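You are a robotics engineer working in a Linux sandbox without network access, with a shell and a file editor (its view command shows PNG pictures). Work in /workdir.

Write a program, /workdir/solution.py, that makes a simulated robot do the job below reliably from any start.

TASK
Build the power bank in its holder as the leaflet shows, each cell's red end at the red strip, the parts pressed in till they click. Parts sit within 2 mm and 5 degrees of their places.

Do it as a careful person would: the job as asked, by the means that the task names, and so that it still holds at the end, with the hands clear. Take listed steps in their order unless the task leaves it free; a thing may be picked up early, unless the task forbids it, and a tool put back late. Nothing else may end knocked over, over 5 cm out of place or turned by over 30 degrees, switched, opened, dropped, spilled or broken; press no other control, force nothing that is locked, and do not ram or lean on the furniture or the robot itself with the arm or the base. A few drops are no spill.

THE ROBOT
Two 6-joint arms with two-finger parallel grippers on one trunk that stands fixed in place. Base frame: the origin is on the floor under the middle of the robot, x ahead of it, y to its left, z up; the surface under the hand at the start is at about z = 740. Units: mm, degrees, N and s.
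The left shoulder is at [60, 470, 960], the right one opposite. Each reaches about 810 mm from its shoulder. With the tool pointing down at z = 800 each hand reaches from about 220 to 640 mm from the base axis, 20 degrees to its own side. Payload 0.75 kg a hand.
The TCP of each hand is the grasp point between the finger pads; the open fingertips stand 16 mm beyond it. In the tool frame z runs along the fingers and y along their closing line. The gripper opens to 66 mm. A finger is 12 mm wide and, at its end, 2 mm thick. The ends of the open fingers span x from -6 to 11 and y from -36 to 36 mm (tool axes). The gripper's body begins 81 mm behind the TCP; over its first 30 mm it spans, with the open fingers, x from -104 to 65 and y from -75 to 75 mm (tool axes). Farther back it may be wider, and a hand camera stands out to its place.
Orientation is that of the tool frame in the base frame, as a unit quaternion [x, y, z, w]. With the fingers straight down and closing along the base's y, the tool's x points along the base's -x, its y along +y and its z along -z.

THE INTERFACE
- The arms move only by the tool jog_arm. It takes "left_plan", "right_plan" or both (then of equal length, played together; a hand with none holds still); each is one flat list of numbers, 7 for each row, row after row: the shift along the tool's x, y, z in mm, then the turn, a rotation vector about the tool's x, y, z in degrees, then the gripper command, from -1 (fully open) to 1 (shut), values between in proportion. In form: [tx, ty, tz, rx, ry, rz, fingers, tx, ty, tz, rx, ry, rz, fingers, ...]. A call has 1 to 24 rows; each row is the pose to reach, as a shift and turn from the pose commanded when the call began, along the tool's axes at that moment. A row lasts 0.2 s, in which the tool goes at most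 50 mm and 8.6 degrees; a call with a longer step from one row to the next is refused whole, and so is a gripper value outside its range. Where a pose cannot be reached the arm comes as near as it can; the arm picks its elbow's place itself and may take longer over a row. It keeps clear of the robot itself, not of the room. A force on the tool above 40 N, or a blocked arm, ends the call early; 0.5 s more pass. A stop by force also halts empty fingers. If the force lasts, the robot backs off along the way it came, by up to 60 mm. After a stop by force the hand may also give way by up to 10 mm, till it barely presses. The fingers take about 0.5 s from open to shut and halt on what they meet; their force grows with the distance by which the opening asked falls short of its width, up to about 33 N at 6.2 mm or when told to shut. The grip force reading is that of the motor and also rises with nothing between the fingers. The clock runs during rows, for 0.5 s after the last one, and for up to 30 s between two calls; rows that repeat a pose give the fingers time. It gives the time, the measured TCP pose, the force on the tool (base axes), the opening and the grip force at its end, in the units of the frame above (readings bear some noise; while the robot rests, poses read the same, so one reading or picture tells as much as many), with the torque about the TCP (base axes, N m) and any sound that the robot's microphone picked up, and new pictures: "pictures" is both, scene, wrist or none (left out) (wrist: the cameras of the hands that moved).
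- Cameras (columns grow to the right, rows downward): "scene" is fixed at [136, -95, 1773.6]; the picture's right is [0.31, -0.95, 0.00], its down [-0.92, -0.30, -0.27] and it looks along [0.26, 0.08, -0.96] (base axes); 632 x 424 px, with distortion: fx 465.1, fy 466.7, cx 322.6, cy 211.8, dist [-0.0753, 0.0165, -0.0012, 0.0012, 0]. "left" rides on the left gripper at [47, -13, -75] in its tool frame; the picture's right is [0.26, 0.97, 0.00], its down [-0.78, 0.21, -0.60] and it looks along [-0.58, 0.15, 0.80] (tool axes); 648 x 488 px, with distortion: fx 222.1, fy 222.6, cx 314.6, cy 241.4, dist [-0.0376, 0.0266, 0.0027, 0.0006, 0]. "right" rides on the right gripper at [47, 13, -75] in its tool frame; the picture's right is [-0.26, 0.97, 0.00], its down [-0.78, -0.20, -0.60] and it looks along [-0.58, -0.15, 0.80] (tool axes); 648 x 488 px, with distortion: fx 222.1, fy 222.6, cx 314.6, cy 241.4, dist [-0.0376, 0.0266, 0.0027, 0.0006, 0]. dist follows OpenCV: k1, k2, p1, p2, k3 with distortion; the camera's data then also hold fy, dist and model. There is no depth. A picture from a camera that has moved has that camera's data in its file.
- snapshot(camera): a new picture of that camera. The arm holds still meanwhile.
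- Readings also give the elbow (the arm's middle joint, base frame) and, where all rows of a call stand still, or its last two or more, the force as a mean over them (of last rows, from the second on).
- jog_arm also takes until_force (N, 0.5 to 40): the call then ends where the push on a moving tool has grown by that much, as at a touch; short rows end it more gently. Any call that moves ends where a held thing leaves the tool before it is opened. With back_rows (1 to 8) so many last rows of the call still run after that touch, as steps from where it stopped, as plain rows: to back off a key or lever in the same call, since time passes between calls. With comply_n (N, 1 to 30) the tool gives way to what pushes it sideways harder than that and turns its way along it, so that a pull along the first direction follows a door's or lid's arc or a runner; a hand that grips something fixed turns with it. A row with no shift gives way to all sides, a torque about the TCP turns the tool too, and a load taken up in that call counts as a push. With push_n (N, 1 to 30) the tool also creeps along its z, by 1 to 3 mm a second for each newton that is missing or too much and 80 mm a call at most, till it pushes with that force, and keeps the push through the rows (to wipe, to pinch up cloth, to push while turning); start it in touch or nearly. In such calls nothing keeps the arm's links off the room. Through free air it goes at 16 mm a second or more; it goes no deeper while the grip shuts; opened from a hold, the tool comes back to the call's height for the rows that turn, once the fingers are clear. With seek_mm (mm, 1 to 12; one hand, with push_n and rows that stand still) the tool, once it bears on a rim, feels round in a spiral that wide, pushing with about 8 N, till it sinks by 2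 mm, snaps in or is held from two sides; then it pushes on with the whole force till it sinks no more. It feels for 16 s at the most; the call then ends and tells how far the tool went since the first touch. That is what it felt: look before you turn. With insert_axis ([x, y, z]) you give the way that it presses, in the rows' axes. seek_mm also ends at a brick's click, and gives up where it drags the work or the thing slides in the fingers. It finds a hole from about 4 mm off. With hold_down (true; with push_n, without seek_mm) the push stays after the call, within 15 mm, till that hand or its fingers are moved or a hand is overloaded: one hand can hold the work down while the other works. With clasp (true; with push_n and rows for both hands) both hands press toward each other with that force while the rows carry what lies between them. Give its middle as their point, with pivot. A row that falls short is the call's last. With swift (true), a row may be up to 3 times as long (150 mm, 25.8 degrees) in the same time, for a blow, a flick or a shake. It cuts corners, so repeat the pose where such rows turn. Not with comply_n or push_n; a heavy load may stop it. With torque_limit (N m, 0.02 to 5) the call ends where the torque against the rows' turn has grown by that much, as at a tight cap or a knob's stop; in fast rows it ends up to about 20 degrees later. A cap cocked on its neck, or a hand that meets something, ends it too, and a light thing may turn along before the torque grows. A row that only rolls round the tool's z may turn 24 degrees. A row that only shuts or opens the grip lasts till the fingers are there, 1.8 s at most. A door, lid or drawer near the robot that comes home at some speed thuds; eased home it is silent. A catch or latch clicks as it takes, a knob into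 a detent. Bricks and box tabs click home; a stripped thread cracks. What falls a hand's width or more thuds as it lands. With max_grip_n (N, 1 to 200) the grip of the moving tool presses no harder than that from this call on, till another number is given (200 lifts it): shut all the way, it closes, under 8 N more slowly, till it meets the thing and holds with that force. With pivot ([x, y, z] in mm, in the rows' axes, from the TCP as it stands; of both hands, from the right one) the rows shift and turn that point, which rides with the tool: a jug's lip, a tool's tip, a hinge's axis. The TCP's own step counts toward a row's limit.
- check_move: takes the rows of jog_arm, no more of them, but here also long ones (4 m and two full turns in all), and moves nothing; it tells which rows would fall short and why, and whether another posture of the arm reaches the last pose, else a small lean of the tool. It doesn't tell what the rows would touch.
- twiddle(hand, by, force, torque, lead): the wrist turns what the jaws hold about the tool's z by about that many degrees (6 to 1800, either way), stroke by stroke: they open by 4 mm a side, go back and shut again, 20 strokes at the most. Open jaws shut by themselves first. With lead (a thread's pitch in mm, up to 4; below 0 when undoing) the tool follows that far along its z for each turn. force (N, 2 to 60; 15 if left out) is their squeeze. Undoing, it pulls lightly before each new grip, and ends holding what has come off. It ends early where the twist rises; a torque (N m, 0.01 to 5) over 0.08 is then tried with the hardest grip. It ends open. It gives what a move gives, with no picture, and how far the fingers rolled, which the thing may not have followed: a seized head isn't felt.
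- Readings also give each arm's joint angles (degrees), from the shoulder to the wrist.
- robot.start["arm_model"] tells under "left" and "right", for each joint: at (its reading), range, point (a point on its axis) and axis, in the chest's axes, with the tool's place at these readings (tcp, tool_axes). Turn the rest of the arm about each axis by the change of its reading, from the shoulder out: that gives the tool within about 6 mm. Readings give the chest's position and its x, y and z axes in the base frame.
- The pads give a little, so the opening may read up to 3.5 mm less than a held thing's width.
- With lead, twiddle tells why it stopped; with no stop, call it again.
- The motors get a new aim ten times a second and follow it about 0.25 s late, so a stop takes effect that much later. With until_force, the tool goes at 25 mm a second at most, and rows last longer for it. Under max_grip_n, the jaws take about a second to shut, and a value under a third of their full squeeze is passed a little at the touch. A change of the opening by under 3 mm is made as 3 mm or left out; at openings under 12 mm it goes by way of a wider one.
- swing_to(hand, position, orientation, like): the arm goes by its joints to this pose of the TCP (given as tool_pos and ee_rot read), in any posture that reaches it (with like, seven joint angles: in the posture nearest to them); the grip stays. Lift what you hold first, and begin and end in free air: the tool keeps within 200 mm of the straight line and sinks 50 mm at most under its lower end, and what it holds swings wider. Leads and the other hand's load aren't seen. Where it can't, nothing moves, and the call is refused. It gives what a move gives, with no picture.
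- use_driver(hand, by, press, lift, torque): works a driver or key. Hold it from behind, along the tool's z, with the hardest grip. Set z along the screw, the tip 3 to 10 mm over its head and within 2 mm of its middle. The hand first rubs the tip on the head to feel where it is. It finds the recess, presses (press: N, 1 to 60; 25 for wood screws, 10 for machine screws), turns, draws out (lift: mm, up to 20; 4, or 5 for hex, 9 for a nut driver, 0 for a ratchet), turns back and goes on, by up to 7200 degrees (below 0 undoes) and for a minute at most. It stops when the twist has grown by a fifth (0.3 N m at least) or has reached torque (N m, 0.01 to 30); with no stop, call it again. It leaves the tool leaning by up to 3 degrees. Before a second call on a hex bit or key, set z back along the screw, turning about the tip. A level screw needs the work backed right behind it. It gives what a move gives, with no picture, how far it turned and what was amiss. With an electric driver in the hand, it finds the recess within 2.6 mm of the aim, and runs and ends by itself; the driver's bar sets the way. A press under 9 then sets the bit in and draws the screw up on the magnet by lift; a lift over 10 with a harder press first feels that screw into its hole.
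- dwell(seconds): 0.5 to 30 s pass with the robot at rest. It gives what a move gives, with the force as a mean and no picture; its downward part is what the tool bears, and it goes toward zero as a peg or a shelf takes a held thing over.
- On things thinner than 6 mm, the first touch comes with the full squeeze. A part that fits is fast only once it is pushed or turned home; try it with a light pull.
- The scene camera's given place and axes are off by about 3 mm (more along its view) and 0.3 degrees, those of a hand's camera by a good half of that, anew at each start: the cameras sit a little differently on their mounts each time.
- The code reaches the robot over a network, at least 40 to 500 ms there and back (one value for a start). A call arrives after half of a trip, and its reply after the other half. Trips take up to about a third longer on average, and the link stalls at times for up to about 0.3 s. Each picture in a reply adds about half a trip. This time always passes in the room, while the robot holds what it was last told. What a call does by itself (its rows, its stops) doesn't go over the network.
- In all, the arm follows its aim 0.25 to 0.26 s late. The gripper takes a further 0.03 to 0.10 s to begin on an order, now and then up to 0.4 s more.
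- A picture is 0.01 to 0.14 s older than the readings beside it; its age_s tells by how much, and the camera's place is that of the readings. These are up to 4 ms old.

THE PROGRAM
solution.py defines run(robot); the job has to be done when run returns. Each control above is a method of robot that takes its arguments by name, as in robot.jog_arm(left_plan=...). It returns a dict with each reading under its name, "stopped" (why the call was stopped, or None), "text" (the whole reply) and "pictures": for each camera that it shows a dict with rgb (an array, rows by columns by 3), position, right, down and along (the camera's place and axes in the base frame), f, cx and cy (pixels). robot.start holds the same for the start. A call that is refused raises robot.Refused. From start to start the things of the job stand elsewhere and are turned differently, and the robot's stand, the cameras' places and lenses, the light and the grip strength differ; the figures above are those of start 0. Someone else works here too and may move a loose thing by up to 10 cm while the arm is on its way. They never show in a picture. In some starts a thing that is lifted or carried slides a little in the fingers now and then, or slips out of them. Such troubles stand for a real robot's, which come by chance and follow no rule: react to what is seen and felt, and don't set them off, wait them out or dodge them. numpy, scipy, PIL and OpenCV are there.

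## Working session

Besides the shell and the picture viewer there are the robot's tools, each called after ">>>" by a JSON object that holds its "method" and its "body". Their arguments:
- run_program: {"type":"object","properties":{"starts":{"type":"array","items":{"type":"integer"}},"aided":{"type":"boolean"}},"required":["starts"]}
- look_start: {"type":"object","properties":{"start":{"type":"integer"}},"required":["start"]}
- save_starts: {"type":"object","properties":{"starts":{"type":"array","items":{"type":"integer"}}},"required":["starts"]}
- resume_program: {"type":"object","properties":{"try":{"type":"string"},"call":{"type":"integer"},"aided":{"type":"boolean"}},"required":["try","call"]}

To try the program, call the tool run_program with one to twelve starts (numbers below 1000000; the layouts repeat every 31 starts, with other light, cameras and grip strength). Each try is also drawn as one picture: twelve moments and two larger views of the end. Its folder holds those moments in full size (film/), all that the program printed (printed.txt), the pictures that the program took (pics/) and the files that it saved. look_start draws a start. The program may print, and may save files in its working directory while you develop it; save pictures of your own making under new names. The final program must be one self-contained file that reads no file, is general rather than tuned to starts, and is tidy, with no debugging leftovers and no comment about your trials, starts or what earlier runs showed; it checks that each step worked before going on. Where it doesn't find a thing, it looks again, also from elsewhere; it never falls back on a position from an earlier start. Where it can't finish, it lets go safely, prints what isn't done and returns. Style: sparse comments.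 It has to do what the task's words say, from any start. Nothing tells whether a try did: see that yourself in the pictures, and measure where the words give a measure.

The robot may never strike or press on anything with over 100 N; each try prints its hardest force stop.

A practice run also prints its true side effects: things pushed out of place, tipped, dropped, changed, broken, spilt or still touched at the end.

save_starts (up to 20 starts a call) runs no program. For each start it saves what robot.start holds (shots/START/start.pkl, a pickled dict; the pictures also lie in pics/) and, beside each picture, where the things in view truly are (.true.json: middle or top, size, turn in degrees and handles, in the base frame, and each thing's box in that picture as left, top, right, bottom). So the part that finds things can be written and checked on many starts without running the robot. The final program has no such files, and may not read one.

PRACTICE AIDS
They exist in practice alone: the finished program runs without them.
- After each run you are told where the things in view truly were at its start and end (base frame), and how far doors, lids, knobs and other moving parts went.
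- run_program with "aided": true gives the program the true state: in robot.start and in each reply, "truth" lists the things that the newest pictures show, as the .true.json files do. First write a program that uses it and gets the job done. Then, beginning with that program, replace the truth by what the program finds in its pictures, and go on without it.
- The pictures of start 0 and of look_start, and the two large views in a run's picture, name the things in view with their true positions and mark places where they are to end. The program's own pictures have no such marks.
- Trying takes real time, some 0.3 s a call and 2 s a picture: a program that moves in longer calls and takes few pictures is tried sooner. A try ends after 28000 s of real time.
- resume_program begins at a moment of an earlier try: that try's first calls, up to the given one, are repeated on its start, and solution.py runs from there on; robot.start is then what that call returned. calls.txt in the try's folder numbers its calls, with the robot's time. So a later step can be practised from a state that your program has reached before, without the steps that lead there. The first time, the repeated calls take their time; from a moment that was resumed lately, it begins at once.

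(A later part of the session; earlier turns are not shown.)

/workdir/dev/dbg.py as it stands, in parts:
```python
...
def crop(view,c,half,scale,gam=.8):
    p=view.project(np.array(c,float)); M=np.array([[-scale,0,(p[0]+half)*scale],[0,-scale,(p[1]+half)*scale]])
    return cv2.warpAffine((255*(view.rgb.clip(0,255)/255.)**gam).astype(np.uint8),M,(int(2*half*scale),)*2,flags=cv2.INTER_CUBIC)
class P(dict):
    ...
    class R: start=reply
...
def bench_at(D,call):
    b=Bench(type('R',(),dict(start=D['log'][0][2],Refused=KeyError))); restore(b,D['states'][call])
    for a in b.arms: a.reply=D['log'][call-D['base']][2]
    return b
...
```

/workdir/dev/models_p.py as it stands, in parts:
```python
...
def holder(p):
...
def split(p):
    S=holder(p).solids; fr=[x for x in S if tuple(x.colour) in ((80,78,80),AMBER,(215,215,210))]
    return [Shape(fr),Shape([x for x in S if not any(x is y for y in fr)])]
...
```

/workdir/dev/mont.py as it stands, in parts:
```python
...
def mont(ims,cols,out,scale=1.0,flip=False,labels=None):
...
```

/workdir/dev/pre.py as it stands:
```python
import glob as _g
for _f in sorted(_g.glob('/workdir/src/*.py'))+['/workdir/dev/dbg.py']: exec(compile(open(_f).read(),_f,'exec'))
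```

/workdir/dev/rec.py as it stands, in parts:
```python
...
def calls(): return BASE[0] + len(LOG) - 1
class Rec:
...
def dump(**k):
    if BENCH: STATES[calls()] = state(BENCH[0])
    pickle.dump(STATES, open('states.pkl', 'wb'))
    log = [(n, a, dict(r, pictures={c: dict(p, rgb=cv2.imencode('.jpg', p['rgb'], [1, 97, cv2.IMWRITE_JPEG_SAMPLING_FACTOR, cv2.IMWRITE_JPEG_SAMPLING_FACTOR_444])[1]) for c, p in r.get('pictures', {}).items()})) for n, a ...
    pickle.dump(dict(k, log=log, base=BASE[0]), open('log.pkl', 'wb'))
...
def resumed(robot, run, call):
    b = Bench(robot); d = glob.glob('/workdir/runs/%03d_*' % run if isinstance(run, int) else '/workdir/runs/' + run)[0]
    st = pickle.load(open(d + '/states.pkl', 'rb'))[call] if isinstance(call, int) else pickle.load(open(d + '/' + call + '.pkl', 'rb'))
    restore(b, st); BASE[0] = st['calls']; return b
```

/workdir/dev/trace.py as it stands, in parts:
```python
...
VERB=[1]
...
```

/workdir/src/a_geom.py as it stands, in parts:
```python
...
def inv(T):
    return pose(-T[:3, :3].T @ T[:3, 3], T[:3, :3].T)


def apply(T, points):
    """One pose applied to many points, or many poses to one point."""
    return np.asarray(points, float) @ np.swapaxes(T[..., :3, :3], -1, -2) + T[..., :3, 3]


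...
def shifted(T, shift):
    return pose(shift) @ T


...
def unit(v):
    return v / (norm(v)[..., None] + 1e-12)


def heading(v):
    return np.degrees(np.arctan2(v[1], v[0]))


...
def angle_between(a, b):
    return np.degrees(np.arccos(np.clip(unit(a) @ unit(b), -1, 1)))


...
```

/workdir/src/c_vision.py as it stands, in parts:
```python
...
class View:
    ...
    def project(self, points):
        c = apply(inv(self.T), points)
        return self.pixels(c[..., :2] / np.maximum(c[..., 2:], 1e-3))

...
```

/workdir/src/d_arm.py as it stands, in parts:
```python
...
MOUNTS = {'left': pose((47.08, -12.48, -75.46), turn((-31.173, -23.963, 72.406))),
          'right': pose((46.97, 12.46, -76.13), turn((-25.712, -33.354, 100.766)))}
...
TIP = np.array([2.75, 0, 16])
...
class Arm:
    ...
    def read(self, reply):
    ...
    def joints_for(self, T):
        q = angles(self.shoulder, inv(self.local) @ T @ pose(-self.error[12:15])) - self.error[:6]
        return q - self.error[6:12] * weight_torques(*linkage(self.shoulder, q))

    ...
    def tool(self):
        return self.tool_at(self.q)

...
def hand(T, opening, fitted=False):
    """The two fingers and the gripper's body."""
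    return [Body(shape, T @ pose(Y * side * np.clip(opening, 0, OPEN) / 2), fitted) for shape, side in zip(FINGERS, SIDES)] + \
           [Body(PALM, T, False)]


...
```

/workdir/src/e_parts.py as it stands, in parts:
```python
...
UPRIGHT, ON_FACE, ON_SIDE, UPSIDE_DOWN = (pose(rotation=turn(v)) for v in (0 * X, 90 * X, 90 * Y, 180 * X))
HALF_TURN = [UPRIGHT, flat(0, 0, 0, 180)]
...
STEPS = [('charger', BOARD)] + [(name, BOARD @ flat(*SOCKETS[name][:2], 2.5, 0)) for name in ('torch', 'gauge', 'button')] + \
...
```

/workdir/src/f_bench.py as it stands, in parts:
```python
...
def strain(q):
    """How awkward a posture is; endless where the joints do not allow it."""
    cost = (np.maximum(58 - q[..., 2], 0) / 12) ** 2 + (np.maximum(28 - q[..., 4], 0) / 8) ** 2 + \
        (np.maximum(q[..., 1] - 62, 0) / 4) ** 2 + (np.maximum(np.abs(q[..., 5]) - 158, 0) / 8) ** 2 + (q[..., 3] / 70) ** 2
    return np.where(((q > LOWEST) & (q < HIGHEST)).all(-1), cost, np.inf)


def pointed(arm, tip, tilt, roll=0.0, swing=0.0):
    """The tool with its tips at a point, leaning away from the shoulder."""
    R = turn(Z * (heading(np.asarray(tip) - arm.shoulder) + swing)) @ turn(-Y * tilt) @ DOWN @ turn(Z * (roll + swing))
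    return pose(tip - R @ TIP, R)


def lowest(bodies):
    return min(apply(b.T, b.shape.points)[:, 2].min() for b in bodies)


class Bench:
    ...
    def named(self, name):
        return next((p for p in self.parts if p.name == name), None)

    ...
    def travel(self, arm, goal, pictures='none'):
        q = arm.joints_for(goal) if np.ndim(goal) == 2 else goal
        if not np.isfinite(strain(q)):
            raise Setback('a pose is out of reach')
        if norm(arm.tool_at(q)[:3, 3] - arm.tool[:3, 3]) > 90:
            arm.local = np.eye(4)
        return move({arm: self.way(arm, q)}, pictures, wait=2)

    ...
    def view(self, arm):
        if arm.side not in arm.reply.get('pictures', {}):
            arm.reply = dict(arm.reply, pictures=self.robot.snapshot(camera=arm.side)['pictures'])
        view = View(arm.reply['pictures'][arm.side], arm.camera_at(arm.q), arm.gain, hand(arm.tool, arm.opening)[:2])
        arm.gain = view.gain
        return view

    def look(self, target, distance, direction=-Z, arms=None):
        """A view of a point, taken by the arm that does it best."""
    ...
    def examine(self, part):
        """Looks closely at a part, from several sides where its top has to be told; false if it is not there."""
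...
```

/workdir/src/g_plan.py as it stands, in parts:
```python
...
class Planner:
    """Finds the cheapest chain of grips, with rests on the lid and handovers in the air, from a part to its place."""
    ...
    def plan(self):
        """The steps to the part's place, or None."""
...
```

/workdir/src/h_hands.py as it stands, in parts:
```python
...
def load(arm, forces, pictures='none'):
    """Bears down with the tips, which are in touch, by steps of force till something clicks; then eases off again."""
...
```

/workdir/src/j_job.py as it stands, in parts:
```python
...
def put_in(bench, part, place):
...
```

>>> {"method": "resume_program", "body": {"try": "028_start7", "call": 181, "aided": true}}

```text
start 7: the program crashed; ended at 770 s after 185 calls; force stops 4, the hardest at 48 N; side effects: pb guard is still touched; picture: runs/029_start7/film.png
truly, at the start (base frame, mm): red contact strip middle [639.0, 203.0, 754.0], turned -91.0 degrees; white contact strip middle [593.0, 204.0, 754.0], turned -91.0 degrees; protection board middle [524.0, -246.0, 754.0], turned -108.0 degrees; round cell middle [322.0, 182.0, 749.0], turned -146.0 degrees; round cell middle [416.0, 207.0, 755.0], turned 89.0 degrees; round cell middle [416.0, 124.0, 755.0], turned 104.0 degrees; round cell middle [515.0, 259.0, 755.0], turned -91.0 degrees; round cell middle [514.0, 205.0, 755.0], turned -91.0 degrees; round cell middle [530.0, 100.0, 752.0], turned 130.0 degrees; charger board middle [473.0, -317.0, 759.0], turned -111.0 degrees; charge gauge middle [505.0, -202.0, 751.0], turned 168.0 degrees; power button middle [387.0, -320.0, 750.0], turned -144.0 degrees; torch module middle [332.0, 20.0, 745.0], turned -50.0 degrees; upper shell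 middle [420.0, -23.0, 767.0], turned -81.0 degrees; parts board middle [445.0, -258.0, 747.0], turned -108.0 degrees; lower shell middle [535.0, -35.0, 762.0], turned -90.0 degrees
truly, at the end (base frame, mm): red contact strip middle [639.0, 203.0, 754.0], turned -91.0 degrees; white contact strip middle [593.0, 204.0, 754.0], turned -91.0 degrees; protection board middle [399.0, -479.0, 977.0], turned 133.0 degrees; round cell middle [322.0, 182.0, 749.0], turned -146.0 degrees; round cell middle [416.0, 207.0, 755.0], turned 89.0 degrees; round cell middle [416.0, 124.0, 755.0], turned 104.0 degrees; round cell middle [515.0, 259.0, 755.0], turned -91.0 degrees; round cell middle [514.0, 205.0, 755.0], turned -91.0 degrees; round cell middle [530.0, 100.0, 752.0], turned 130.0 degrees; charger board middle [535.0, -106.0, 762.0], turned -90.0 degrees; charge gauge middle [535.0, -99.0, 768.0], turned -91.0 degrees; power button middle [510.0, -103.0, 767.0], turned 81.0 degrees; torch module middle [561.0, -110.0, 767.0], turned 89.0 degrees; upper shell middle [420.0, -23.0, 767.0], turned -81.0 degrees; parts board middle [521.0, 205.0, 746.0], turned -91.0 degrees; stop peg middle [542.0, 345.0, 760.0], turned -90.0 degrees
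topped in row 3 (right hand): the force on the tool passed its limit at 45 N (the readings are from after the stop); the commanded pose is now the measured one
268 DONE button False
269 EXAMINE guard True [ 528.9 -247.8  754.6] z[-0.02  0.01  1.  ] h73 true [ 523 -247  754] t0 y-107
269 PLAN guard pick:r/16 seat:r/16
279 PLAN guard seat:r/15
294  touch [0.4 0.4 0.3] true [535 -84 767] t1 y180
300  load False 5 [-0.8 -0.2 -1.3] [-3.7, -5.2, 34.1] 
312  touch [1.4 1.  0.8] true [536 -84 771] t8 y-180
318  load False 5 [-1.1 -0.6 -1. ] [-0.7, -0.1, 34.3] 
327  touch [2.  1.  0.3] true [536 -84 771] t8 y179
336  touch [1.1 0.9 0.3] true [535 -84 771] t9 y179
342  load False 5 [-0.6 -0.4 -1.5] [0.0, -1.3, 35.0] 
343  touch [0.3 0.6 0.3] true [534 -85 769] t5 y179
357  load False 4 [-3.9 -0.3 -6.5] [1.5, 2.2, 36.8] stopped in row 3 (right hand): the force on the tool passed its limit at 43 N (the readings are from after the stop); the commanded pose is now the measured one
359 DONE guard False
361 EXAMINE red strip True [646.2 179.4 756.5] z[-0.21 -0.    0.98] h-90 true [639 203 754] t0 y-91
361 PLAN red strip pick:l/20 pass:l/16 seat:r/40
366 SETBACK in pick left hand out of reach, approached as far as the arm can
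Traceback (most recent call last):
  File "solution.py", line 1705, in run
    put_in(b,part,place); print(calls(),'DONE',name,part.seated)
    ~~~~~~^^^^^^^^^^^^^^
  File "solution.py", line 1597, in put_in
    {'pick': pick, 'rest': rest, 'pass': hand_over, 'seat': seat}[step.what](bench, part, step)
    ~~~~~~~~~~~~~~~~~~~~~~~~~~~~~~~~~~~~~~~~~~~~~~~~~~~~~~~~~~~~~~~~~~~~~~~~^^^^^^^^^^^^^^^^^^^
  File "solution.py", line 1651, in g
    try: r=f(*a,**k)
           ~^^^^^^^^
  File "solution.py", line 1466, in pick
    glide(arm, shifted(part.T @ step.grip, (back if giver else Z) * height), 'wrist' if size > 2 else 'none')
    ~~~~~^^^^^^^^^^^^^^^^^^^^^^^^^^^^^^^^^^^^^^^^^^^^^^^^^^^^^^^^^^^^^^^^^^^^^^^^^^^^^^^^^^^^^^^^^^^^^^^^^^^^
  File "solution.py", line 1386, in glide
    return move({arm: arm.line(T, step)}, pictures, free)
  File "solution.py", line 800, in move
    reply = send(aims, pictures)
  File "solution.py", line 789, in send
    raise Setback(cut)
<run_path>.Setback: left hand out of reach, approached as far as the arm can
```

```bash
cd /workdir && head -22 runs/029_start7/printed.txt | cut -c1-130; cat > /tmp/v.py <<'E'
exec(open('/workdir/dev/pre.py').read())
# usage: v.py run call,call,... [half scale cols]   (nearest earlier picture of each call)
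D=load(sys.argv[1]); base=D['base']; ims=[]; lab=[]
half=int(sys.argv[3]) if len(sys.argv)>3 else 70; sc=float(sys.argv[4]) if len(sys.argv)>4 else 3
for c in map(int,sys.argv[2].split(',')):
    while not D['log'][c-base][2].get('pictures'): c-=1
    n,k,r=D['log'][c-base]
    for side,p in r.get('pictures',{}).items():
        v=View(p,MOUNTS.get(side)); ims.append(crop(v,TIP+Z*3,half,sc) if half else cv2.resize(p['rgb'][::-1,::-1],None,fx=sc,fy=sc)); lab.append(c)
mont(ims,min(len(ims),int(sys.argv[5]) if len(sys.argv)>5 else 3),'/tmp/v.png',labels=lab)
E
python /tmp/v.py 29 192,205,240,294,312,343 85 2.4
```

```text
181 PLAN button seat:r/41
190  touch [-0.1  0.  -0.2] true [510 -98 768] t177 y138
195  load False 4 [ 1.4  0.1 -0.2] [-0.8, 3.7, 35.7] stopped in row 3 (right hand): the force on the tool passed its limit at 46 N
207  touch [0.5 2.5 1.9] true [511 -96 772] t178 y138
219  touch [1.2 1.7 2. ] true [511 -97 772] t178 y136
231  touch [0.1 0.5 0.3] true [510 -98 771] t177 y136
237  load False 5 [ 1.  -2.3 -0.7] [-0.8, 3.9, 38.1] 
246  touch [0.1 0.1 0.3] true [510 -99 769] t178 y136
251  load False 4 [ 0.7  0.  -0.3] [-4.3, -0.5, 38.3] stopped in row 3 (right hand): the force on the tool passed its limit at 48 
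252  touch [0.1 0.1 0.3] true [511 -98 769] t179 y136
266  load False 4 [-2.2  0.3 -9.2] [-2.2, 1.5, 33.2] stopped in row 3 (right hand): the force on the tool passed its limit at 45 N
268 DONE button False
269 EXAMINE guard True [ 528.9 -247.8  754.6] z[-0.02  0.01  1.  ] h73 true [ 523 -247  754] t0 y-107
269 PLAN guard pick:r/16 seat:r/16
279 PLAN guard seat:r/15
294  touch [0.4 0.4 0.3] true [535 -84 767] t1 y180
300  load False 5 [-0.8 -0.2 -1.3] [-3.7, -5.2, 34.1] 
312  touch [1.4 1.  0.8] true [536 -84 771] t8 y-180
318  load False 5 [-1.1 -0.6 -1. ] [-0.7, -0.1, 34.3] 
327  touch [2.  1.  0.3] true [536 -84 771] t8 y179
336  touch [1.1 0.9 0.3] true [535 -84 771] t9 y179
342  load False 5 [-0.6 -0.4 -1.5] [0.0, -1.3, 35.0] 
```

View /tmp/v.png

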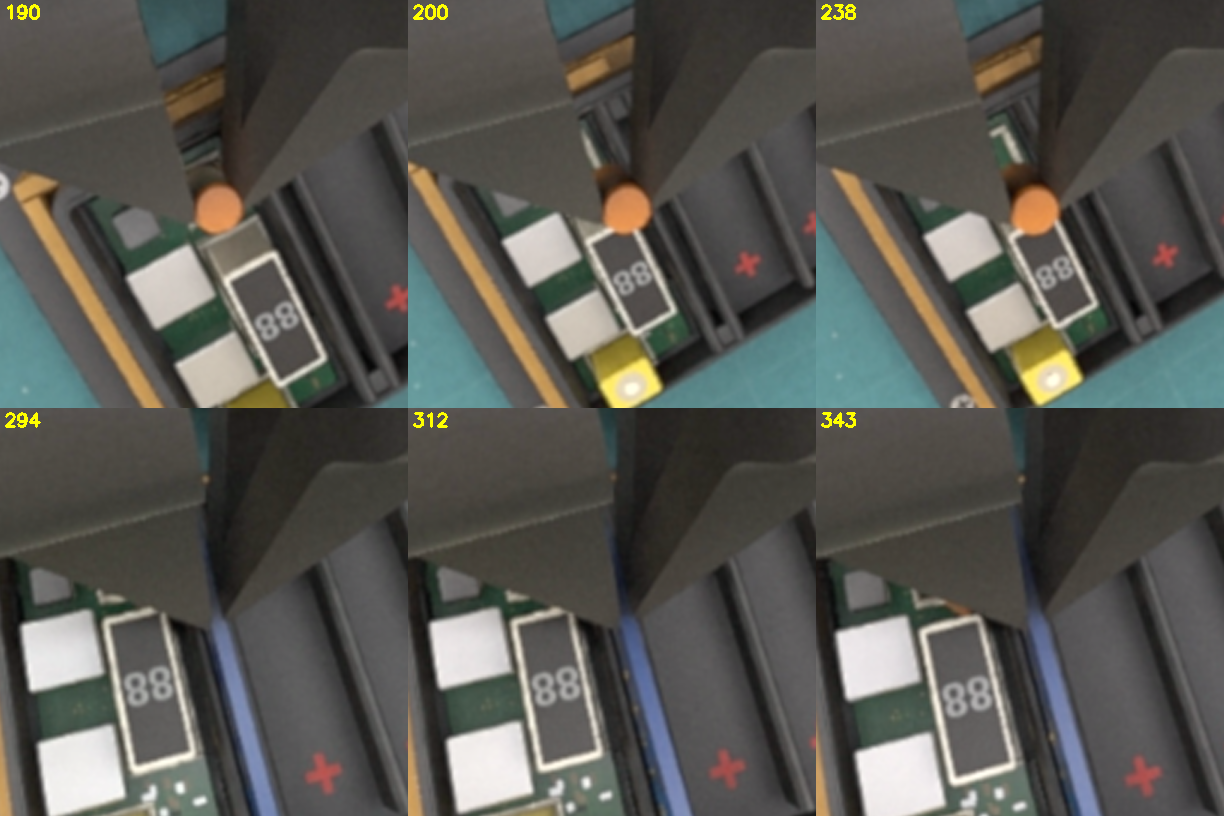

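```bash
cd /workdir && cat > dev/r3.py <<'E'
def run(robot):
    robot=Rec(robot); VERB[0]=1
    try:
        b=resumed(robot,28,181); A=b.arms[1]; part=A.held
        st=Planner(b,part,b.shell.T@STEPS[3][1]).plan()[0]
        if st.T[2,2]>0: A.hold=A.hold@shifted(UPSIDE_DOWN,17*Z)
        part.kind.symmetries=part.kind.symmetries[::2]
        put_in(b,part,STEPS[3][1]); print(calls(),'DONE',part.seated)
        part=b.named('guard'); b.examine(part); put_in(b,part,STEPS[4][1]); print(calls(),'DONE',part.seated)
    finally: dump()
E
./mk r3 ""; python - <<'E'
exec(open('/workdir/dev/pre.py').read())
ims=[]
for run,cs in ((28,(159,160,161,169,173,174,175,176)),(29,(269,270,271))):
    D=load(run)
    for c in cs:
        r=D['log'][c-D['base']][2]
        if not r.get('pictures'): continue
        b=bench_at(D,c); A=b.arms[1]; v=b.view(A); p=b.named('button' if run==28 else 'guard')
        ims.append(crop(v,p.middle,*((30,5) if run==28 else (75,2))))
mont(ims,4,'/tmp/v.png')
E
ls /workdir/*.png /tmp/*leaf* 2>/dev/null
```

```text
(no output)
```

>>> {"method": "resume_program", "body": {"try": "028_start7", "call": 181, "aided": true}}

```text
start 7: the program ran to its end; ended at 701 s after 123 calls; force stops 0; side effects: none; picture: runs/030_start7/film.png
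truly, at the start (base frame, mm): red contact strip middle [639.0, 203.0, 754.0], turned -91.0 degrees; white contact strip middle [593.0, 204.0, 754.0], turned -91.0 degrees; protection board middle [524.0, -246.0, 754.0], turned -108.0 degrees; round cell middle [322.0, 182.0, 749.0], turned -146.0 degrees; round cell middle [416.0, 207.0, 755.0], turned 89.0 degrees; round cell middle [416.0, 124.0, 755.0], turned 104.0 degrees; round cell middle [515.0, 259.0, 755.0], turned -91.0 degrees; round cell middle [514.0, 205.0, 755.0], turned -91.0 degrees; round cell middle [530.0, 100.0, 752.0], turned 130.0 degrees; charger board middle [473.0, -317.0, 759.0], turned -111.0 degrees; charge gauge middle [505.0, -202.0, 751.0], turned 168.0 degrees; power button middle [387.0, -320.0, 750.0], turned -144.0 degrees; torch module middle [332.0, 20.0, 745.0], turned -50.0 degrees; upper shell middle [420.0, -23.0, 767.0], turned -81.0 degrees; parts board middle [445.0, -258.0, 747.0], turned -108.0 degrees; lower shell middle [535.0, -35.0, 762.0], turned -90.0 degrees
truly, at the end (base frame, mm): red contact strip middle [639.0, 203.0, 754.0], turned -91.0 degrees; white contact strip middle [593.0, 204.0, 754.0], turned -91.0 degrees; protection board middle [535.0, -85.0, 767.0], turned 180.0 degrees; round cell middle [322.0, 182.0, 749.0], turned -146.0 degrees; round cell middle [416.0, 207.0, 755.0], turned 89.0 degrees; round cell middle [416.0, 124.0, 755.0], turned 104.0 degrees; round cell middle [515.0, 259.0, 755.0], turned -91.0 degrees; round cell middle [514.0, 205.0, 755.0], turned -91.0 degrees; round cell middle [530.0, 100.0, 752.0], turned 130.0 degrees; charger board middle [536.0, -106.0, 762.0], turned -90.0 degrees; charge gauge middle [536.0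, -99.0, 769.0], turned -89.0 degrees; power button middle [511.0, -99.0, 768.0], turned 62.0 degrees; torch module middle [562.0, -110.0, 767.0], turned 90.0 degrees; upper shell middle [420.0, -23.0, 767.0], turned -81.0 degrees; lower shell middle [535.0, -35.0, 762.0], turned -90.0 degrees; parts board middle [443.0, -257.0, 747.0], turned -107.0 degrees
181 PLAN button seat:r/41
181 PLAN button rest:r/48 pick:l/42 seat:l/48
186 PLAN button pick:l/42 seat:l/48
194 PLAN button rest:l/43 pick:r/12 seat:r/12
200 PLAN button pick:r/12 seat:r/12
211 PLAN button seat:r/12
221  touch [ 0.3 -0.   0.3] true [510 -99 770] t2 y62
223  load True 1 [-0.1  0.2 -1.4] [-5.1, -4.7, 9.8] 
227 DONE True
228 EXAMINE guard True [ 529.  -247.3  753.2] z[-0.02  0.02  1.  ] h73 true [ 523 -247  754] t0 y-107
228 PLAN guard pick:r/15 seat:r/16
235 PLAN guard seat:r/15
245  touch [0.8 0.4 0.3] true [536 -85 767] t1 y180
251  load False 5 [-1.1  0.1 -0.8] [8.1, 8.3, 34.8] 
261  touch [0.4 0.6 0.3] true [535 -84 767] t1 y-180
267  load False 5 [-0.7 -0.9 -0.2] [5.9, 5.2, 36.4] 
274  touch [2.1 0.9 3.2] true [538 -84 771] t9 y-179
283  touch [-0.7  0.9  2.3] true [535 -84 771] t8 y180
289  load False 5 [-0.4  0.1 -3.1] [1.5, 0.8, 37.3] 
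290  touch [-0.3  0.4  0.3] true [534 -85 767] t1 y180
302  load False 5 [ 0.1  0.5 -0.4] [-1.1, -2.6, 36.9] 
304 DONE False
```

View /tmp/v.png

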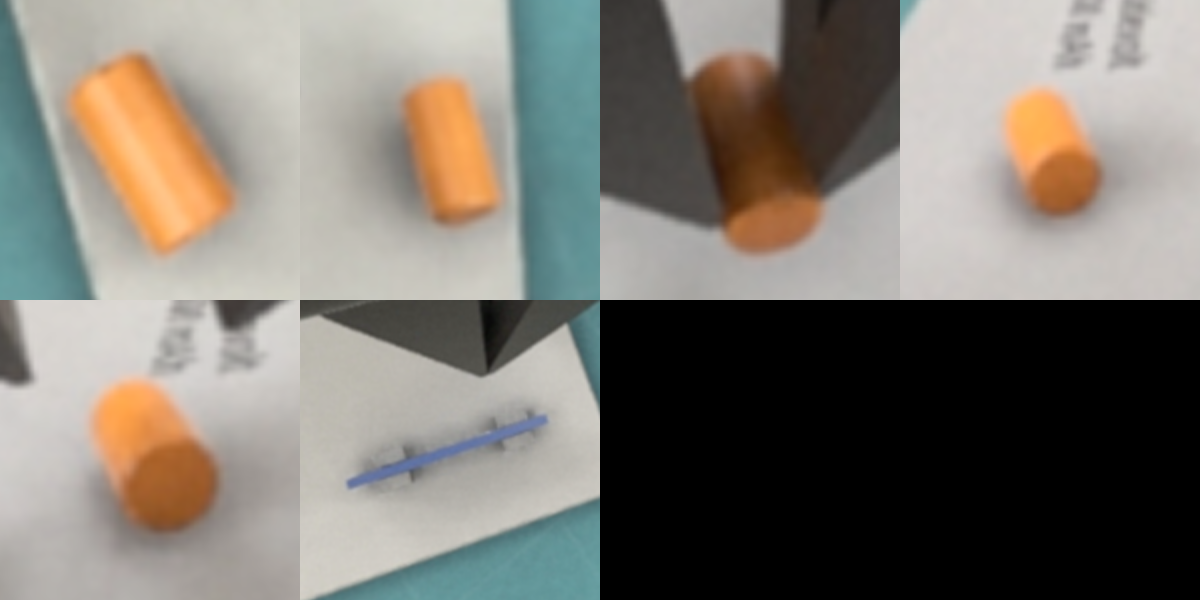

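```bash
cd /workdir && cat > dev/r3.py <<'E'
def run(robot):
    robot=Rec(robot); VERB[0]=1
    try:
        b=resumed(robot,30,227); p=b.named('guard'); b.examine(p)
        for s in (1,-1):
            b.look(p.middle,90,s*p.T[:3,1]*1.5-Z)
        b.look(b.named('button').middle,80)
    finally: dump()
E
./mk r3 ""
```

```text
(no output)
```

>>> {"method": "resume_program", "body": {"try": "030_start7", "call": 227}}

```text
start 7: the program ran to its end; ended at 602 s after 6 calls; force stops 0; side effects: none; picture: runs/031_start7/film.png
truly, at the start (base frame, mm): red contact strip middle [639.0, 203.0, 754.0], turned -91.0 degrees; white contact strip middle [593.0, 204.0, 754.0], turned -91.0 degrees; protection board middle [524.0, -246.0, 754.0], turned -108.0 degrees; round cell middle [322.0, 182.0, 749.0], turned -146.0 degrees; round cell middle [416.0, 207.0, 755.0], turned 89.0 degrees; round cell middle [416.0, 124.0, 755.0], turned 104.0 degrees; round cell middle [515.0, 259.0, 755.0], turned -91.0 degrees; round cell middle [514.0, 205.0, 755.0], turned -91.0 degrees; round cell middle [530.0, 100.0, 752.0], turned 130.0 degrees; charger board middle [473.0, -317.0, 759.0], turned -111.0 degrees; charge gauge middle [505.0, -202.0, 751.0], turned 168.0 degrees; power button middle [387.0, -320.0, 750.0], turned -144.0 degrees; torch module middle [332.0, 20.0, 745.0], turned -50.0 degrees; upper shell middle [420.0, -23.0, 767.0], turned -81.0 degrees; parts board middle [445.0, -258.0, 747.0], turned -108.0 degrees; lower shell middle [535.0, -35.0, 762.0], turned -90.0 degrees
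truly, at the end (base frame, mm): red contact strip middle [639.0, 203.0, 754.0], turned -91.0 degrees; white contact strip middle [593.0, 204.0, 754.0], turned -91.0 degrees; round cell middle [322.0, 182.0, 749.0], turned -146.0 degrees; round cell middle [416.0, 207.0, 755.0], turned 89.0 degrees; round cell middle [416.0, 124.0, 755.0], turned 104.0 degrees; round cell middle [515.0, 259.0, 755.0], turned -91.0 degrees; round cell middle [514.0, 205.0, 755.0], turned -91.0 degrees; round cell middle [530.0, 100.0, 752.0], turned 130.0 degrees; charger board middle [536.0, -106.0, 762.0], turned -90.0 degrees; charge gauge middle [535.0, -99.0, 769.0], turned -90.0 degrees; power button middle [511.0, -99.0, 768.0], turned 62.0 degrees; torch module middle [561.0, -110.0, 767.0], turned 90.0 degrees; upper shell middle [420.0, -23.0, 767.0], turned -81.0 degrees; lower shell middle [535.0, -35.0, 762.0], turned -90.0 degrees; parts board middle [445.0, -258.0, 747.0], turned -108.0 degrees; thumb nut middle [450.0, 495.0, 758.0], turned -90.0 degrees
228 EXAMINE guard True [ 529.2 -247.7  753.8] z[-0.01  0.03  1.  ] h73
```

```bash
cd /workdir && python - <<'E'
exec(open('/workdir/dev/pre.py').read())
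ims=[]
D=load(31)
for c in range(D['base']+1,D['base']+len(D['log'])):
    r=D['log'][c-D['base']][2]
    if not r.get('pictures'): continue
    b=bench_at(D,c); A=b.arms['right' in r['pictures']]; v=b.view(A); last=c==D['base']+len(D['log'])-1; p=b.named('button' if last else 'guard')
    ims.append(crop(v,p.middle,*((30,6.6) if last else (100,2))))
ims=ims[1:]
for run,cs in ((30,(203,211,195)),):
    D=load(run)
    for c in cs:
        while not D['log'][c-D['base']][2].get('pictures'): c-=1
        r=D['log'][c-D['base']][2]
        b=bench_at(D,c); A=b.arms['right' in r['pictures']]; v=b.view(A); p=b.named('button')
        ims.append(crop(v,apply(A.tool@A.hold,p.shape.middle) if A.held else p.middle,30,6.6))
mont(ims,3,'/tmp/v.png')
E
```

```text
(no output)
```

View /tmp/v.png

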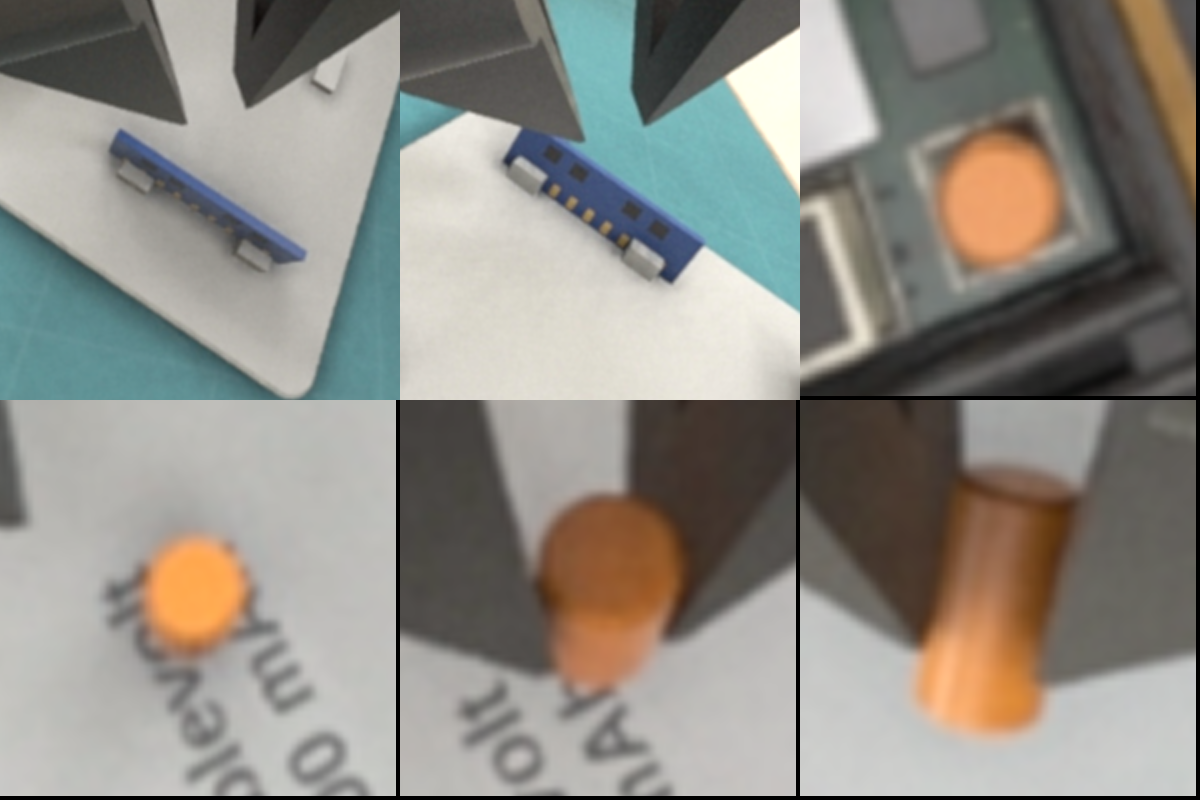

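```bash
cd /workdir && cat > dev/r3.py <<'E'
def run(robot):
    robot=Rec(robot); VERB[0]=1
    try:
        b=resumed(robot,30,235); A=b.arms[1]; part=A.held
        st=Planner(b,part,b.shell.T@STEPS[4][1]).plan()[0]
        part.kind.symmetries=part.kind.symmetries[:1]
        put_in(b,part,inv(b.shell.T)@st.T@HALF_TURN[1]); print(calls(),'DONE',part.seated)
    finally: dump()
E
./mk r3 ""
```

```text
(no output)
```

>>> {"method": "resume_program", "body": {"try": "030_start7", "call": 235, "aided": true}}

```text
start 7: the program crashed; ended at 597 s after 0 calls; force stops 0; side effects: pb guard is still touched; picture: runs/032_start7/film.png
truly, at the start (base frame, mm): red contact strip middle [639.0, 203.0, 754.0], turned -91.0 degrees; white contact strip middle [593.0, 204.0, 754.0], turned -91.0 degrees; protection board middle [524.0, -246.0, 754.0], turned -108.0 degrees; round cell middle [322.0, 182.0, 749.0], turned -146.0 degrees; round cell middle [416.0, 207.0, 755.0], turned 89.0 degrees; round cell middle [416.0, 124.0, 755.0], turned 104.0 degrees; round cell middle [515.0, 259.0, 755.0], turned -91.0 degrees; round cell middle [514.0, 205.0, 755.0], turned -91.0 degrees; round cell middle [530.0, 100.0, 752.0], turned 130.0 degrees; charger board middle [473.0, -317.0, 759.0], turned -111.0 degrees; charge gauge middle [505.0, -202.0, 751.0], turned 168.0 degrees; power button middle [387.0, -320.0, 750.0], turned -144.0 degrees; torch module middle [332.0, 20.0, 745.0], turned -50.0 degrees; upper shell middle [420.0, -23.0, 767.0], turned -81.0 degrees; parts board middle [445.0, -258.0, 747.0], turned -108.0 degrees; lower shell middle [535.0, -35.0, 762.0], turned -90.0 degrees
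truly, at the end (base frame, mm): red contact strip middle [639.0, 203.0, 754.0], turned -91.0 degrees; white contact strip middle [593.0, 204.0, 754.0], turned -91.0 degrees; protection board middle [522.0, -247.0, 789.0], turned -107.0 degrees; round cell middle [322.0, 182.0, 749.0], turned -146.0 degrees; round cell middle [416.0, 207.0, 755.0], turned 89.0 degrees; round cell middle [416.0, 124.0, 755.0], turned 104.0 degrees; round cell middle [515.0, 259.0, 755.0], turned -91.0 degrees; round cell middle [514.0, 205.0, 755.0], turned -91.0 degrees; round cell middle [530.0, 100.0, 752.0], turned 130.0 degrees; charger board middle [536.0, -106.0, 762.0], turned -90.0 degrees; charge gauge middle [535.0, -99.0, 769.0], turned -90.0 degrees; torch module middle [561.0, -110.0, 767.0], turned 90.0 degrees; upper shell middle [420.0, -23.0, 767.0], turned -81.0 degrees; parts board middle [443.0, -257.0, 747.0], turned -107.0 degrees; lower shell middle [535.0, -35.0, 762.0], turned -90.0 degrees; thumb nut middle [450.0, 445.0, 758.0], turned -90.0 degrees
235 PLAN guard seat:r/15
235 PLAN guard None
Traceback (most recent call last):
  File "solution.py", line 1703, in run
    put_in(b,part,inv(b.shell.T)@st.T@HALF_TURN[1]); print(calls(),'DONE',part.seated)
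    ~~~~~~^^^^^^^^^^^^^^^^^^^^^^^^^^^^^^^^^^^^^^^^^
  File "solution.py", line 1594, in put_in
    raise Setback(f'no way to take the {part.name} to its place')
<run_path>.Setback: no way to take the guard to its place
```

```bash
cd /workdir && cat > dev/r3.py <<'E'
def run(robot):
    robot=Rec(robot); VERB[0]=1
    try:
        b=resumed(robot,30,227); part=b.named('guard'); b.examine(part)
        if abs(heading(part.T[:3,0])-73)>90: part.T=part.T@HALF_TURN[1]
        part.kind.symmetries=part.kind.symmetries[:1]
        put_in(b,part,STEPS[4][1]@HALF_TURN[1]); print(calls(),'DONE',part.seated)
    finally: dump()
E
./mk r3 ""
```

```text
(no output)
```

>>> {"method": "resume_program", "body": {"try": "030_start7", "call": 227, "aided": true}}

```text
start 7: the program ran to its end; ended at 710 s after 87 calls; force stops 0; side effects: none; picture: runs/033_start7/film.png
truly, at the start (base frame, mm): red contact strip middle [639.0, 203.0, 754.0], turned -91.0 degrees; white contact strip middle [593.0, 204.0, 754.0], turned -91.0 degrees; protection board middle [524.0, -246.0, 754.0], turned -108.0 degrees; round cell middle [322.0, 182.0, 749.0], turned -146.0 degrees; round cell middle [416.0, 207.0, 755.0], turned 89.0 degrees; round cell middle [416.0, 124.0, 755.0], turned 104.0 degrees; round cell middle [515.0, 259.0, 755.0], turned -91.0 degrees; round cell middle [514.0, 205.0, 755.0], turned -91.0 degrees; round cell middle [530.0, 100.0, 752.0], turned 130.0 degrees; charger board middle [473.0, -317.0, 759.0], turned -111.0 degrees; charge gauge middle [505.0, -202.0, 751.0], turned 168.0 degrees; power button middle [387.0, -320.0, 750.0], turned -144.0 degrees; torch module middle [332.0, 20.0, 745.0], turned -50.0 degrees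; upper shell middle [420.0, -23.0, 767.0], turned -81.0 degrees; parts board middle [445.0, -258.0, 747.0], turned -108.0 degrees; lower shell middle [535.0, -35.0, 762.0], turned -90.0 degrees
truly, at the end (base frame, mm): red contact strip middle [639.0, 203.0, 754.0], turned -91.0 degrees; white contact strip middle [593.0, 204.0, 754.0], turned -91.0 degrees; protection board middle [536.0, -85.0, 767.0], turned 0.0 degrees; round cell middle [322.0, 182.0, 749.0], turned -146.0 degrees; round cell middle [416.0, 207.0, 755.0], turned 89.0 degrees; round cell middle [416.0, 124.0, 755.0], turned 104.0 degrees; round cell middle [515.0, 259.0, 755.0], turned -91.0 degrees; round cell middle [514.0, 205.0, 755.0], turned -91.0 degrees; round cell middle [530.0, 100.0, 752.0], turned 130.0 degrees; charger board middle [536.0, -106.0, 762.0], turned -90.0 degrees; charge gauge middle [536.0, -99.0, 769.0], turned -90.0 degrees; torch module middle [562.0, -110.0, 767.0], turned 90.0 degrees; upper shell middle [420.0, -23.0, 767.0], turned -81.0 degrees; lower shell middle [535.0, -35.0, 762.0], turned -90.0 degrees; parts board middle [420.0, -23.0, 756.0], turned -79.0 degrees; parts board middle [444.0, -259.0, 747.0], turned -107.0 degrees
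228 EXAMINE guard True [ 529.1 -247.5  753.2] z[-0.02  0.02  1.  ] h73 true [ 523 -247  754] t0 y-107
228 PLAN guard pick:r/17 seat:r/16
237 PLAN guard seat:r/17
247  touch [0.3 0.9 0.3] true [536 -84 768] t2 y0
253  load False 5 [-0.9 -1.1  0.1] [-3.9, -5.3, 34.1] 
265  touch [0.2 0.9 0.3] true [536 -84 768] t2 y0
271  load False 5 [-0.4 -0.3 -0.2] [3.5, 3.2, 33.8] 
280  touch [2.2 1.2 2.9] true [538 -84 772] t7 y0
291  touch [-0.2  0.5  0.3] true [535 -85 769] t4 y0
297  load False 5 [ 0.3  0.6 -0.2] [2.4, 1.8, 34.4] 
298  touch [-0.2  0.6  0.3] true [535 -84 769] t3 y0
312  load False 5 [-0.3  1.  -0.4] [4.0, 5.1, 37.1] 
314 DONE False
```

```bash
cd /workdir && cat > dev/r3.py <<'E'
def run(robot):
    robot=Rec(robot); VERB[0]=1
    try:
        b=resumed(robot,33,314); A=b.arms[1]
        for y,z in ((-40,900),(-140,900),(-40,810),(-140,810)):
            t=np.array([b.holder.T[0,3]+250,b.holder.T[1,3]+y+50,z]); best=None
            for tilt in range(30,100,10):
              for roll in range(-180,180,15):
                for d in (190,220,250):
                    T=pointed(A,np.zeros(3),tilt,roll,-20); cam=T@A.mount; ray=cam[:3,:3]@unit(np.array([0,-.3,1])); T=shifted(T,t-ray*d-cam[:3,3]); q=A.joints_for(T)
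                    c=strain(q)/3+angle_between(ray,np.array([1,0,-.4]))/10+d/50+99*(lowest(hand(T,0))<790)
                    if best is None or c<best[0]: best=c,q
            b.travel(A,best[1],'wrist')
    finally: dump()
E
./mk r3 ""
```

```text
(no output)
```

>>> {"method": "resume_program", "body": {"try": "033_start7", "call": 314}}

```text
start 7: the program crashed; ended at 710 s after 0 calls; force stops 0; side effects: none; picture: runs/034_start7/film.png
truly, at the start (base frame, mm): red contact strip middle [639.0, 203.0, 754.0], turned -91.0 degrees; white contact strip middle [593.0, 204.0, 754.0], turned -91.0 degrees; protection board middle [524.0, -246.0, 754.0], turned -108.0 degrees; round cell middle [322.0, 182.0, 749.0], turned -146.0 degrees; round cell middle [416.0, 207.0, 755.0], turned 89.0 degrees; round cell middle [416.0, 124.0, 755.0], turned 104.0 degrees; round cell middle [515.0, 259.0, 755.0], turned -91.0 degrees; round cell middle [514.0, 205.0, 755.0], turned -91.0 degrees; round cell middle [530.0, 100.0, 752.0], turned 130.0 degrees; charger board middle [473.0, -317.0, 759.0], turned -111.0 degrees; charge gauge middle [505.0, -202.0, 751.0], turned 168.0 degrees; power button middle [387.0, -320.0, 750.0], turned -144.0 degrees; torch module middle [332.0, 20.0, 745.0], turned -50.0 degrees; upper shell middle [420.0, -23.0, 767.0], turned -81.0 degrees; parts board middle [445.0, -258.0, 747.0], turned -108.0 degrees; lower shell middle [535.0, -35.0, 762.0], turned -90.0 degrees
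truly, at the end (base frame, mm): red contact strip middle [639.0, 203.0, 754.0], turned -91.0 degrees; white contact strip middle [593.0, 204.0, 754.0], turned -91.0 degrees; protection board middle [536.0, -85.0, 767.0], turned 0.0 degrees; round cell middle [322.0, 182.0, 749.0], turned -146.0 degrees; round cell middle [416.0, 207.0, 755.0], turned 89.0 degrees; round cell middle [416.0, 124.0, 755.0], turned 104.0 degrees; round cell middle [515.0, 259.0, 755.0], turned -91.0 degrees; round cell middle [514.0, 205.0, 755.0], turned -91.0 degrees; round cell middle [530.0, 100.0, 752.0], turned 130.0 degrees; charger board middle [536.0, -106.0, 762.0], turned -90.0 degrees; charge gauge middle [536.0, -99.0, 769.0], turned -90.0 degrees; torch module middle [562.0, -110.0, 767.0], turned 90.0 degrees; upper shell middle [420.0, -23.0, 767.0], turned -81.0 degrees; lower shell middle [535.0, -35.0, 762.0], turned -90.0 degrees; parts board middle [420.0, -23.0, 756.0], turned -79.0 degrees; parts board middle [444.0, -259.0, 747.0], turned -107.0 degrees
Traceback (most recent call last):
  File "solution.py", line 1709, in run
    b.travel(A,best[1],'wrist')
    ~~~~~~~~^^^^^^^^^^^^^^^^^^^
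  File "solution.py", line 1062, in travel
    raise Setback('a pose is out of reach')
<run_path>.Setback: a pose is out of reach
```

```bash
cd /workdir && python - <<'E'
exec(open('/workdir/dev/pre.py').read())
ims=[]
D=load(34)
for n,k,r in D['log'][1:]:
    if r.get('pictures'):
        v=View(r['pictures']['right']); p=v.T[:3,3]; a=unit(np.array([1,0,-.35])); R=np.c_[-Y,np.cross(a,-Y),a]
        g=np.stack(np.meshgrid(np.linspace(-.75,.75,700),np.linspace(-.5,.5,466)),-1); P=p+np.concatenate([g,np.ones((466,700,1))],-1)@R.T*100
        ims.append(cv2.remap(r['pictures']['right']['rgb'],v.project(P).astype(np.float32),None,cv2.INTER_CUBIC))
mont(ims[:4],2,'/tmp/v.png')
E
```

```text
Traceback (most recent call last):
  File "<stdin>", line 9, in <module>
  File "/workdir/dev/mont.py", line 9, in mont
    h=max(i.shape[0] for i in o); w=max(i.shape[1] for i in o)
ValueError: max() iterable argument is empty
```

View /tmp/v.png

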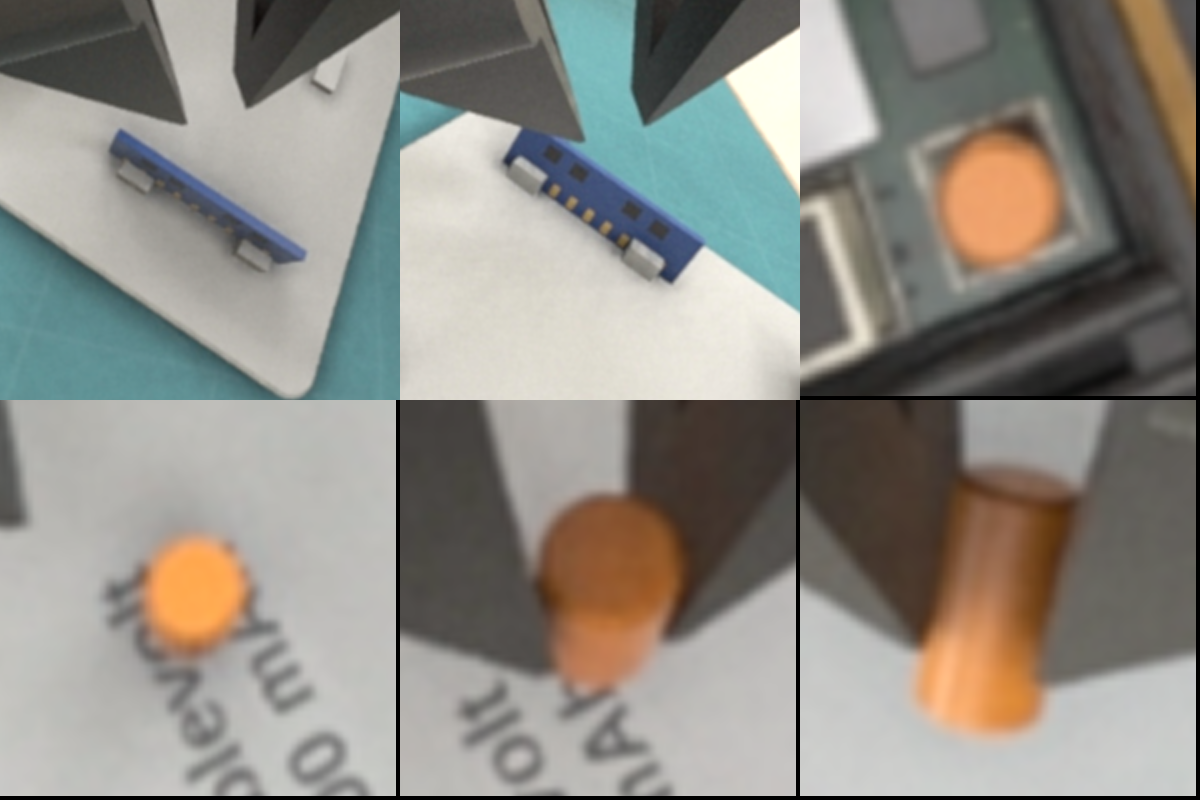

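```bash
cd /workdir && for d in runs/00[1-6]*; do echo $d $(ls $d/pics/*.png | wc -l); done; ls -t /tmp/*.png | tail -70 | tr '\n' ' '; grep -il leaf dev/*.py runs/00*/solution.py
```

```text
runs/003_start4 3
runs/004_start4 19
runs/005_start4 33
runs/006_start4 75
/tmp/v.png 
```

```bash
cd /workdir && ls runs | head -8; python - <<'E'
import glob,cv2,sys
sys.path.insert(0,'dev'); from mont import mont
f=sorted(glob.glob('runs/004*/pics/*.png')+glob.glob('runs/005*/pics/*.png'))
mont([cv2.imread(x)[...,::-1] for x in f],9,'/tmp/v.png',0.22,labels=list(range(len(f))))
print(f[0],f[19])
E
```

```text
003_start4
004_start4
005_start4
006_start4
007_start4
008_start2
009_start2
010_start2
runs/004_start4/pics/000_left.png runs/005_start4/pics/000_left.png
```

View /tmp/v.png

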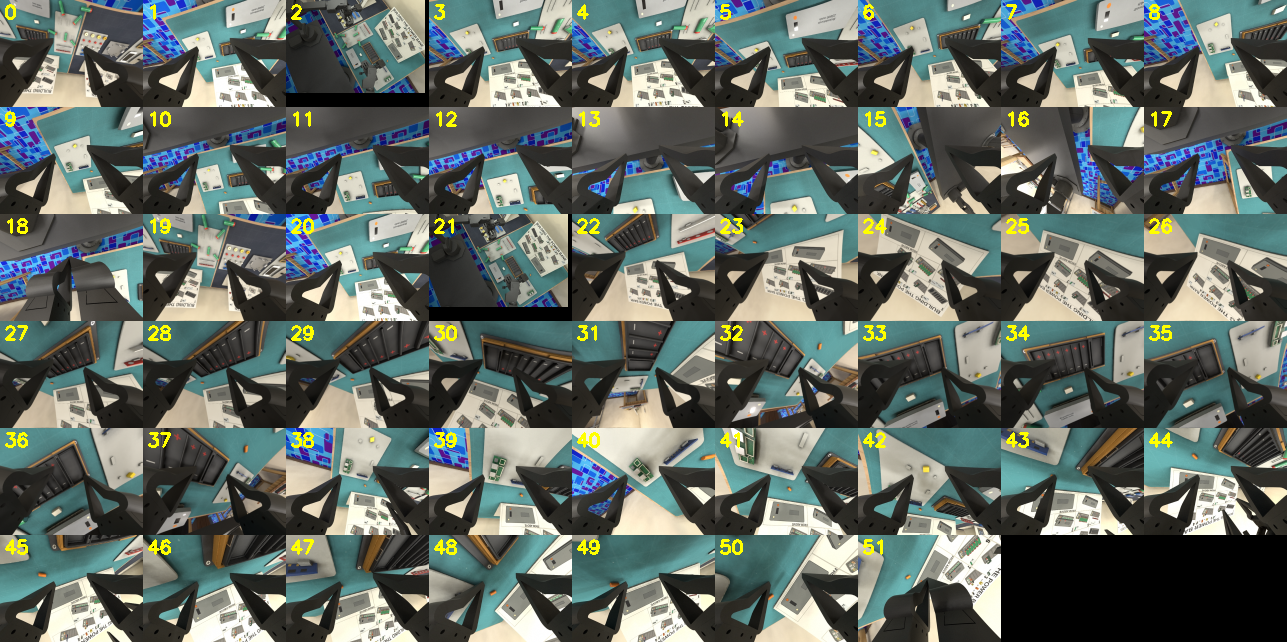

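```bash
cd /workdir && sed -i 's/pointed(A,np.zeros(3),tilt,roll,-20)/pointed(A,t,tilt,roll,-20)/; s/for d in (190,220,250)/for d in (130,160,190,220)/; s/((-40,900),(-140,900),(-40,810),(-140,810))/((10,900),(-100,900),(10,830),(-100,830))/' dev/r3.py && ./mk r3 ""
```

```text
(no output)
```

>>> {"method": "resume_program", "body": {"try": "033_start7", "call": 314}}

```text
start 7: the program ran to its end; ended at 730 s after 5 calls; force stops 0; side effects: none; picture: runs/035_start7/film.png
truly, at the start (base frame, mm): red contact strip middle [639.0, 203.0, 754.0], turned -91.0 degrees; white contact strip middle [593.0, 204.0, 754.0], turned -91.0 degrees; protection board middle [524.0, -246.0, 754.0], turned -108.0 degrees; round cell middle [322.0, 182.0, 749.0], turned -146.0 degrees; round cell middle [416.0, 207.0, 755.0], turned 89.0 degrees; round cell middle [416.0, 124.0, 755.0], turned 104.0 degrees; round cell middle [515.0, 259.0, 755.0], turned -91.0 degrees; round cell middle [514.0, 205.0, 755.0], turned -91.0 degrees; round cell middle [530.0, 100.0, 752.0], turned 130.0 degrees; charger board middle [473.0, -317.0, 759.0], turned -111.0 degrees; charge gauge middle [505.0, -202.0, 751.0], turned 168.0 degrees; power button middle [387.0, -320.0, 750.0], turned -144.0 degrees; torch module middle [332.0, 20.0, 745.0], turned -50.0 degrees; upper shell middle [420.0, -23.0, 767.0], turned -81.0 degrees; parts board middle [445.0, -258.0, 747.0], turned -108.0 degrees; lower shell middle [535.0, -35.0, 762.0], turned -90.0 degrees
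truly, at the end (base frame, mm): red contact strip middle [639.0, 203.0, 754.0], turned -91.0 degrees; white contact strip middle [593.0, 204.0, 754.0], turned -91.0 degrees; protection board middle [536.0, -85.0, 767.0], turned 0.0 degrees; round cell middle [322.0, 182.0, 749.0], turned -146.0 degrees; round cell middle [416.0, 207.0, 755.0], turned 89.0 degrees; round cell middle [416.0, 124.0, 755.0], turned 104.0 degrees; round cell middle [515.0, 259.0, 755.0], turned -91.0 degrees; round cell middle [514.0, 205.0, 755.0], turned -91.0 degrees; round cell middle [530.0, 100.0, 752.0], turned 130.0 degrees; charger board middle [536.0, -106.0, 762.0], turned -90.0 degrees; charge gauge middle [536.0, -99.0, 769.0], turned -90.0 degrees; upper shell middle [420.0, -23.0, 767.0], turned -81.0 degrees; leaflet middle [829.0, 13.0, 873.0], turned -95.0 degrees; lower shell middle [535.0, -35.0, 762.0], turned -90.0 degrees; thumb nut middle [450.0, 495.0, 758.0], turned -90.0 degrees; thumb nut middle [450.0, 445.0, 758.0], turned -90.0 degrees
```

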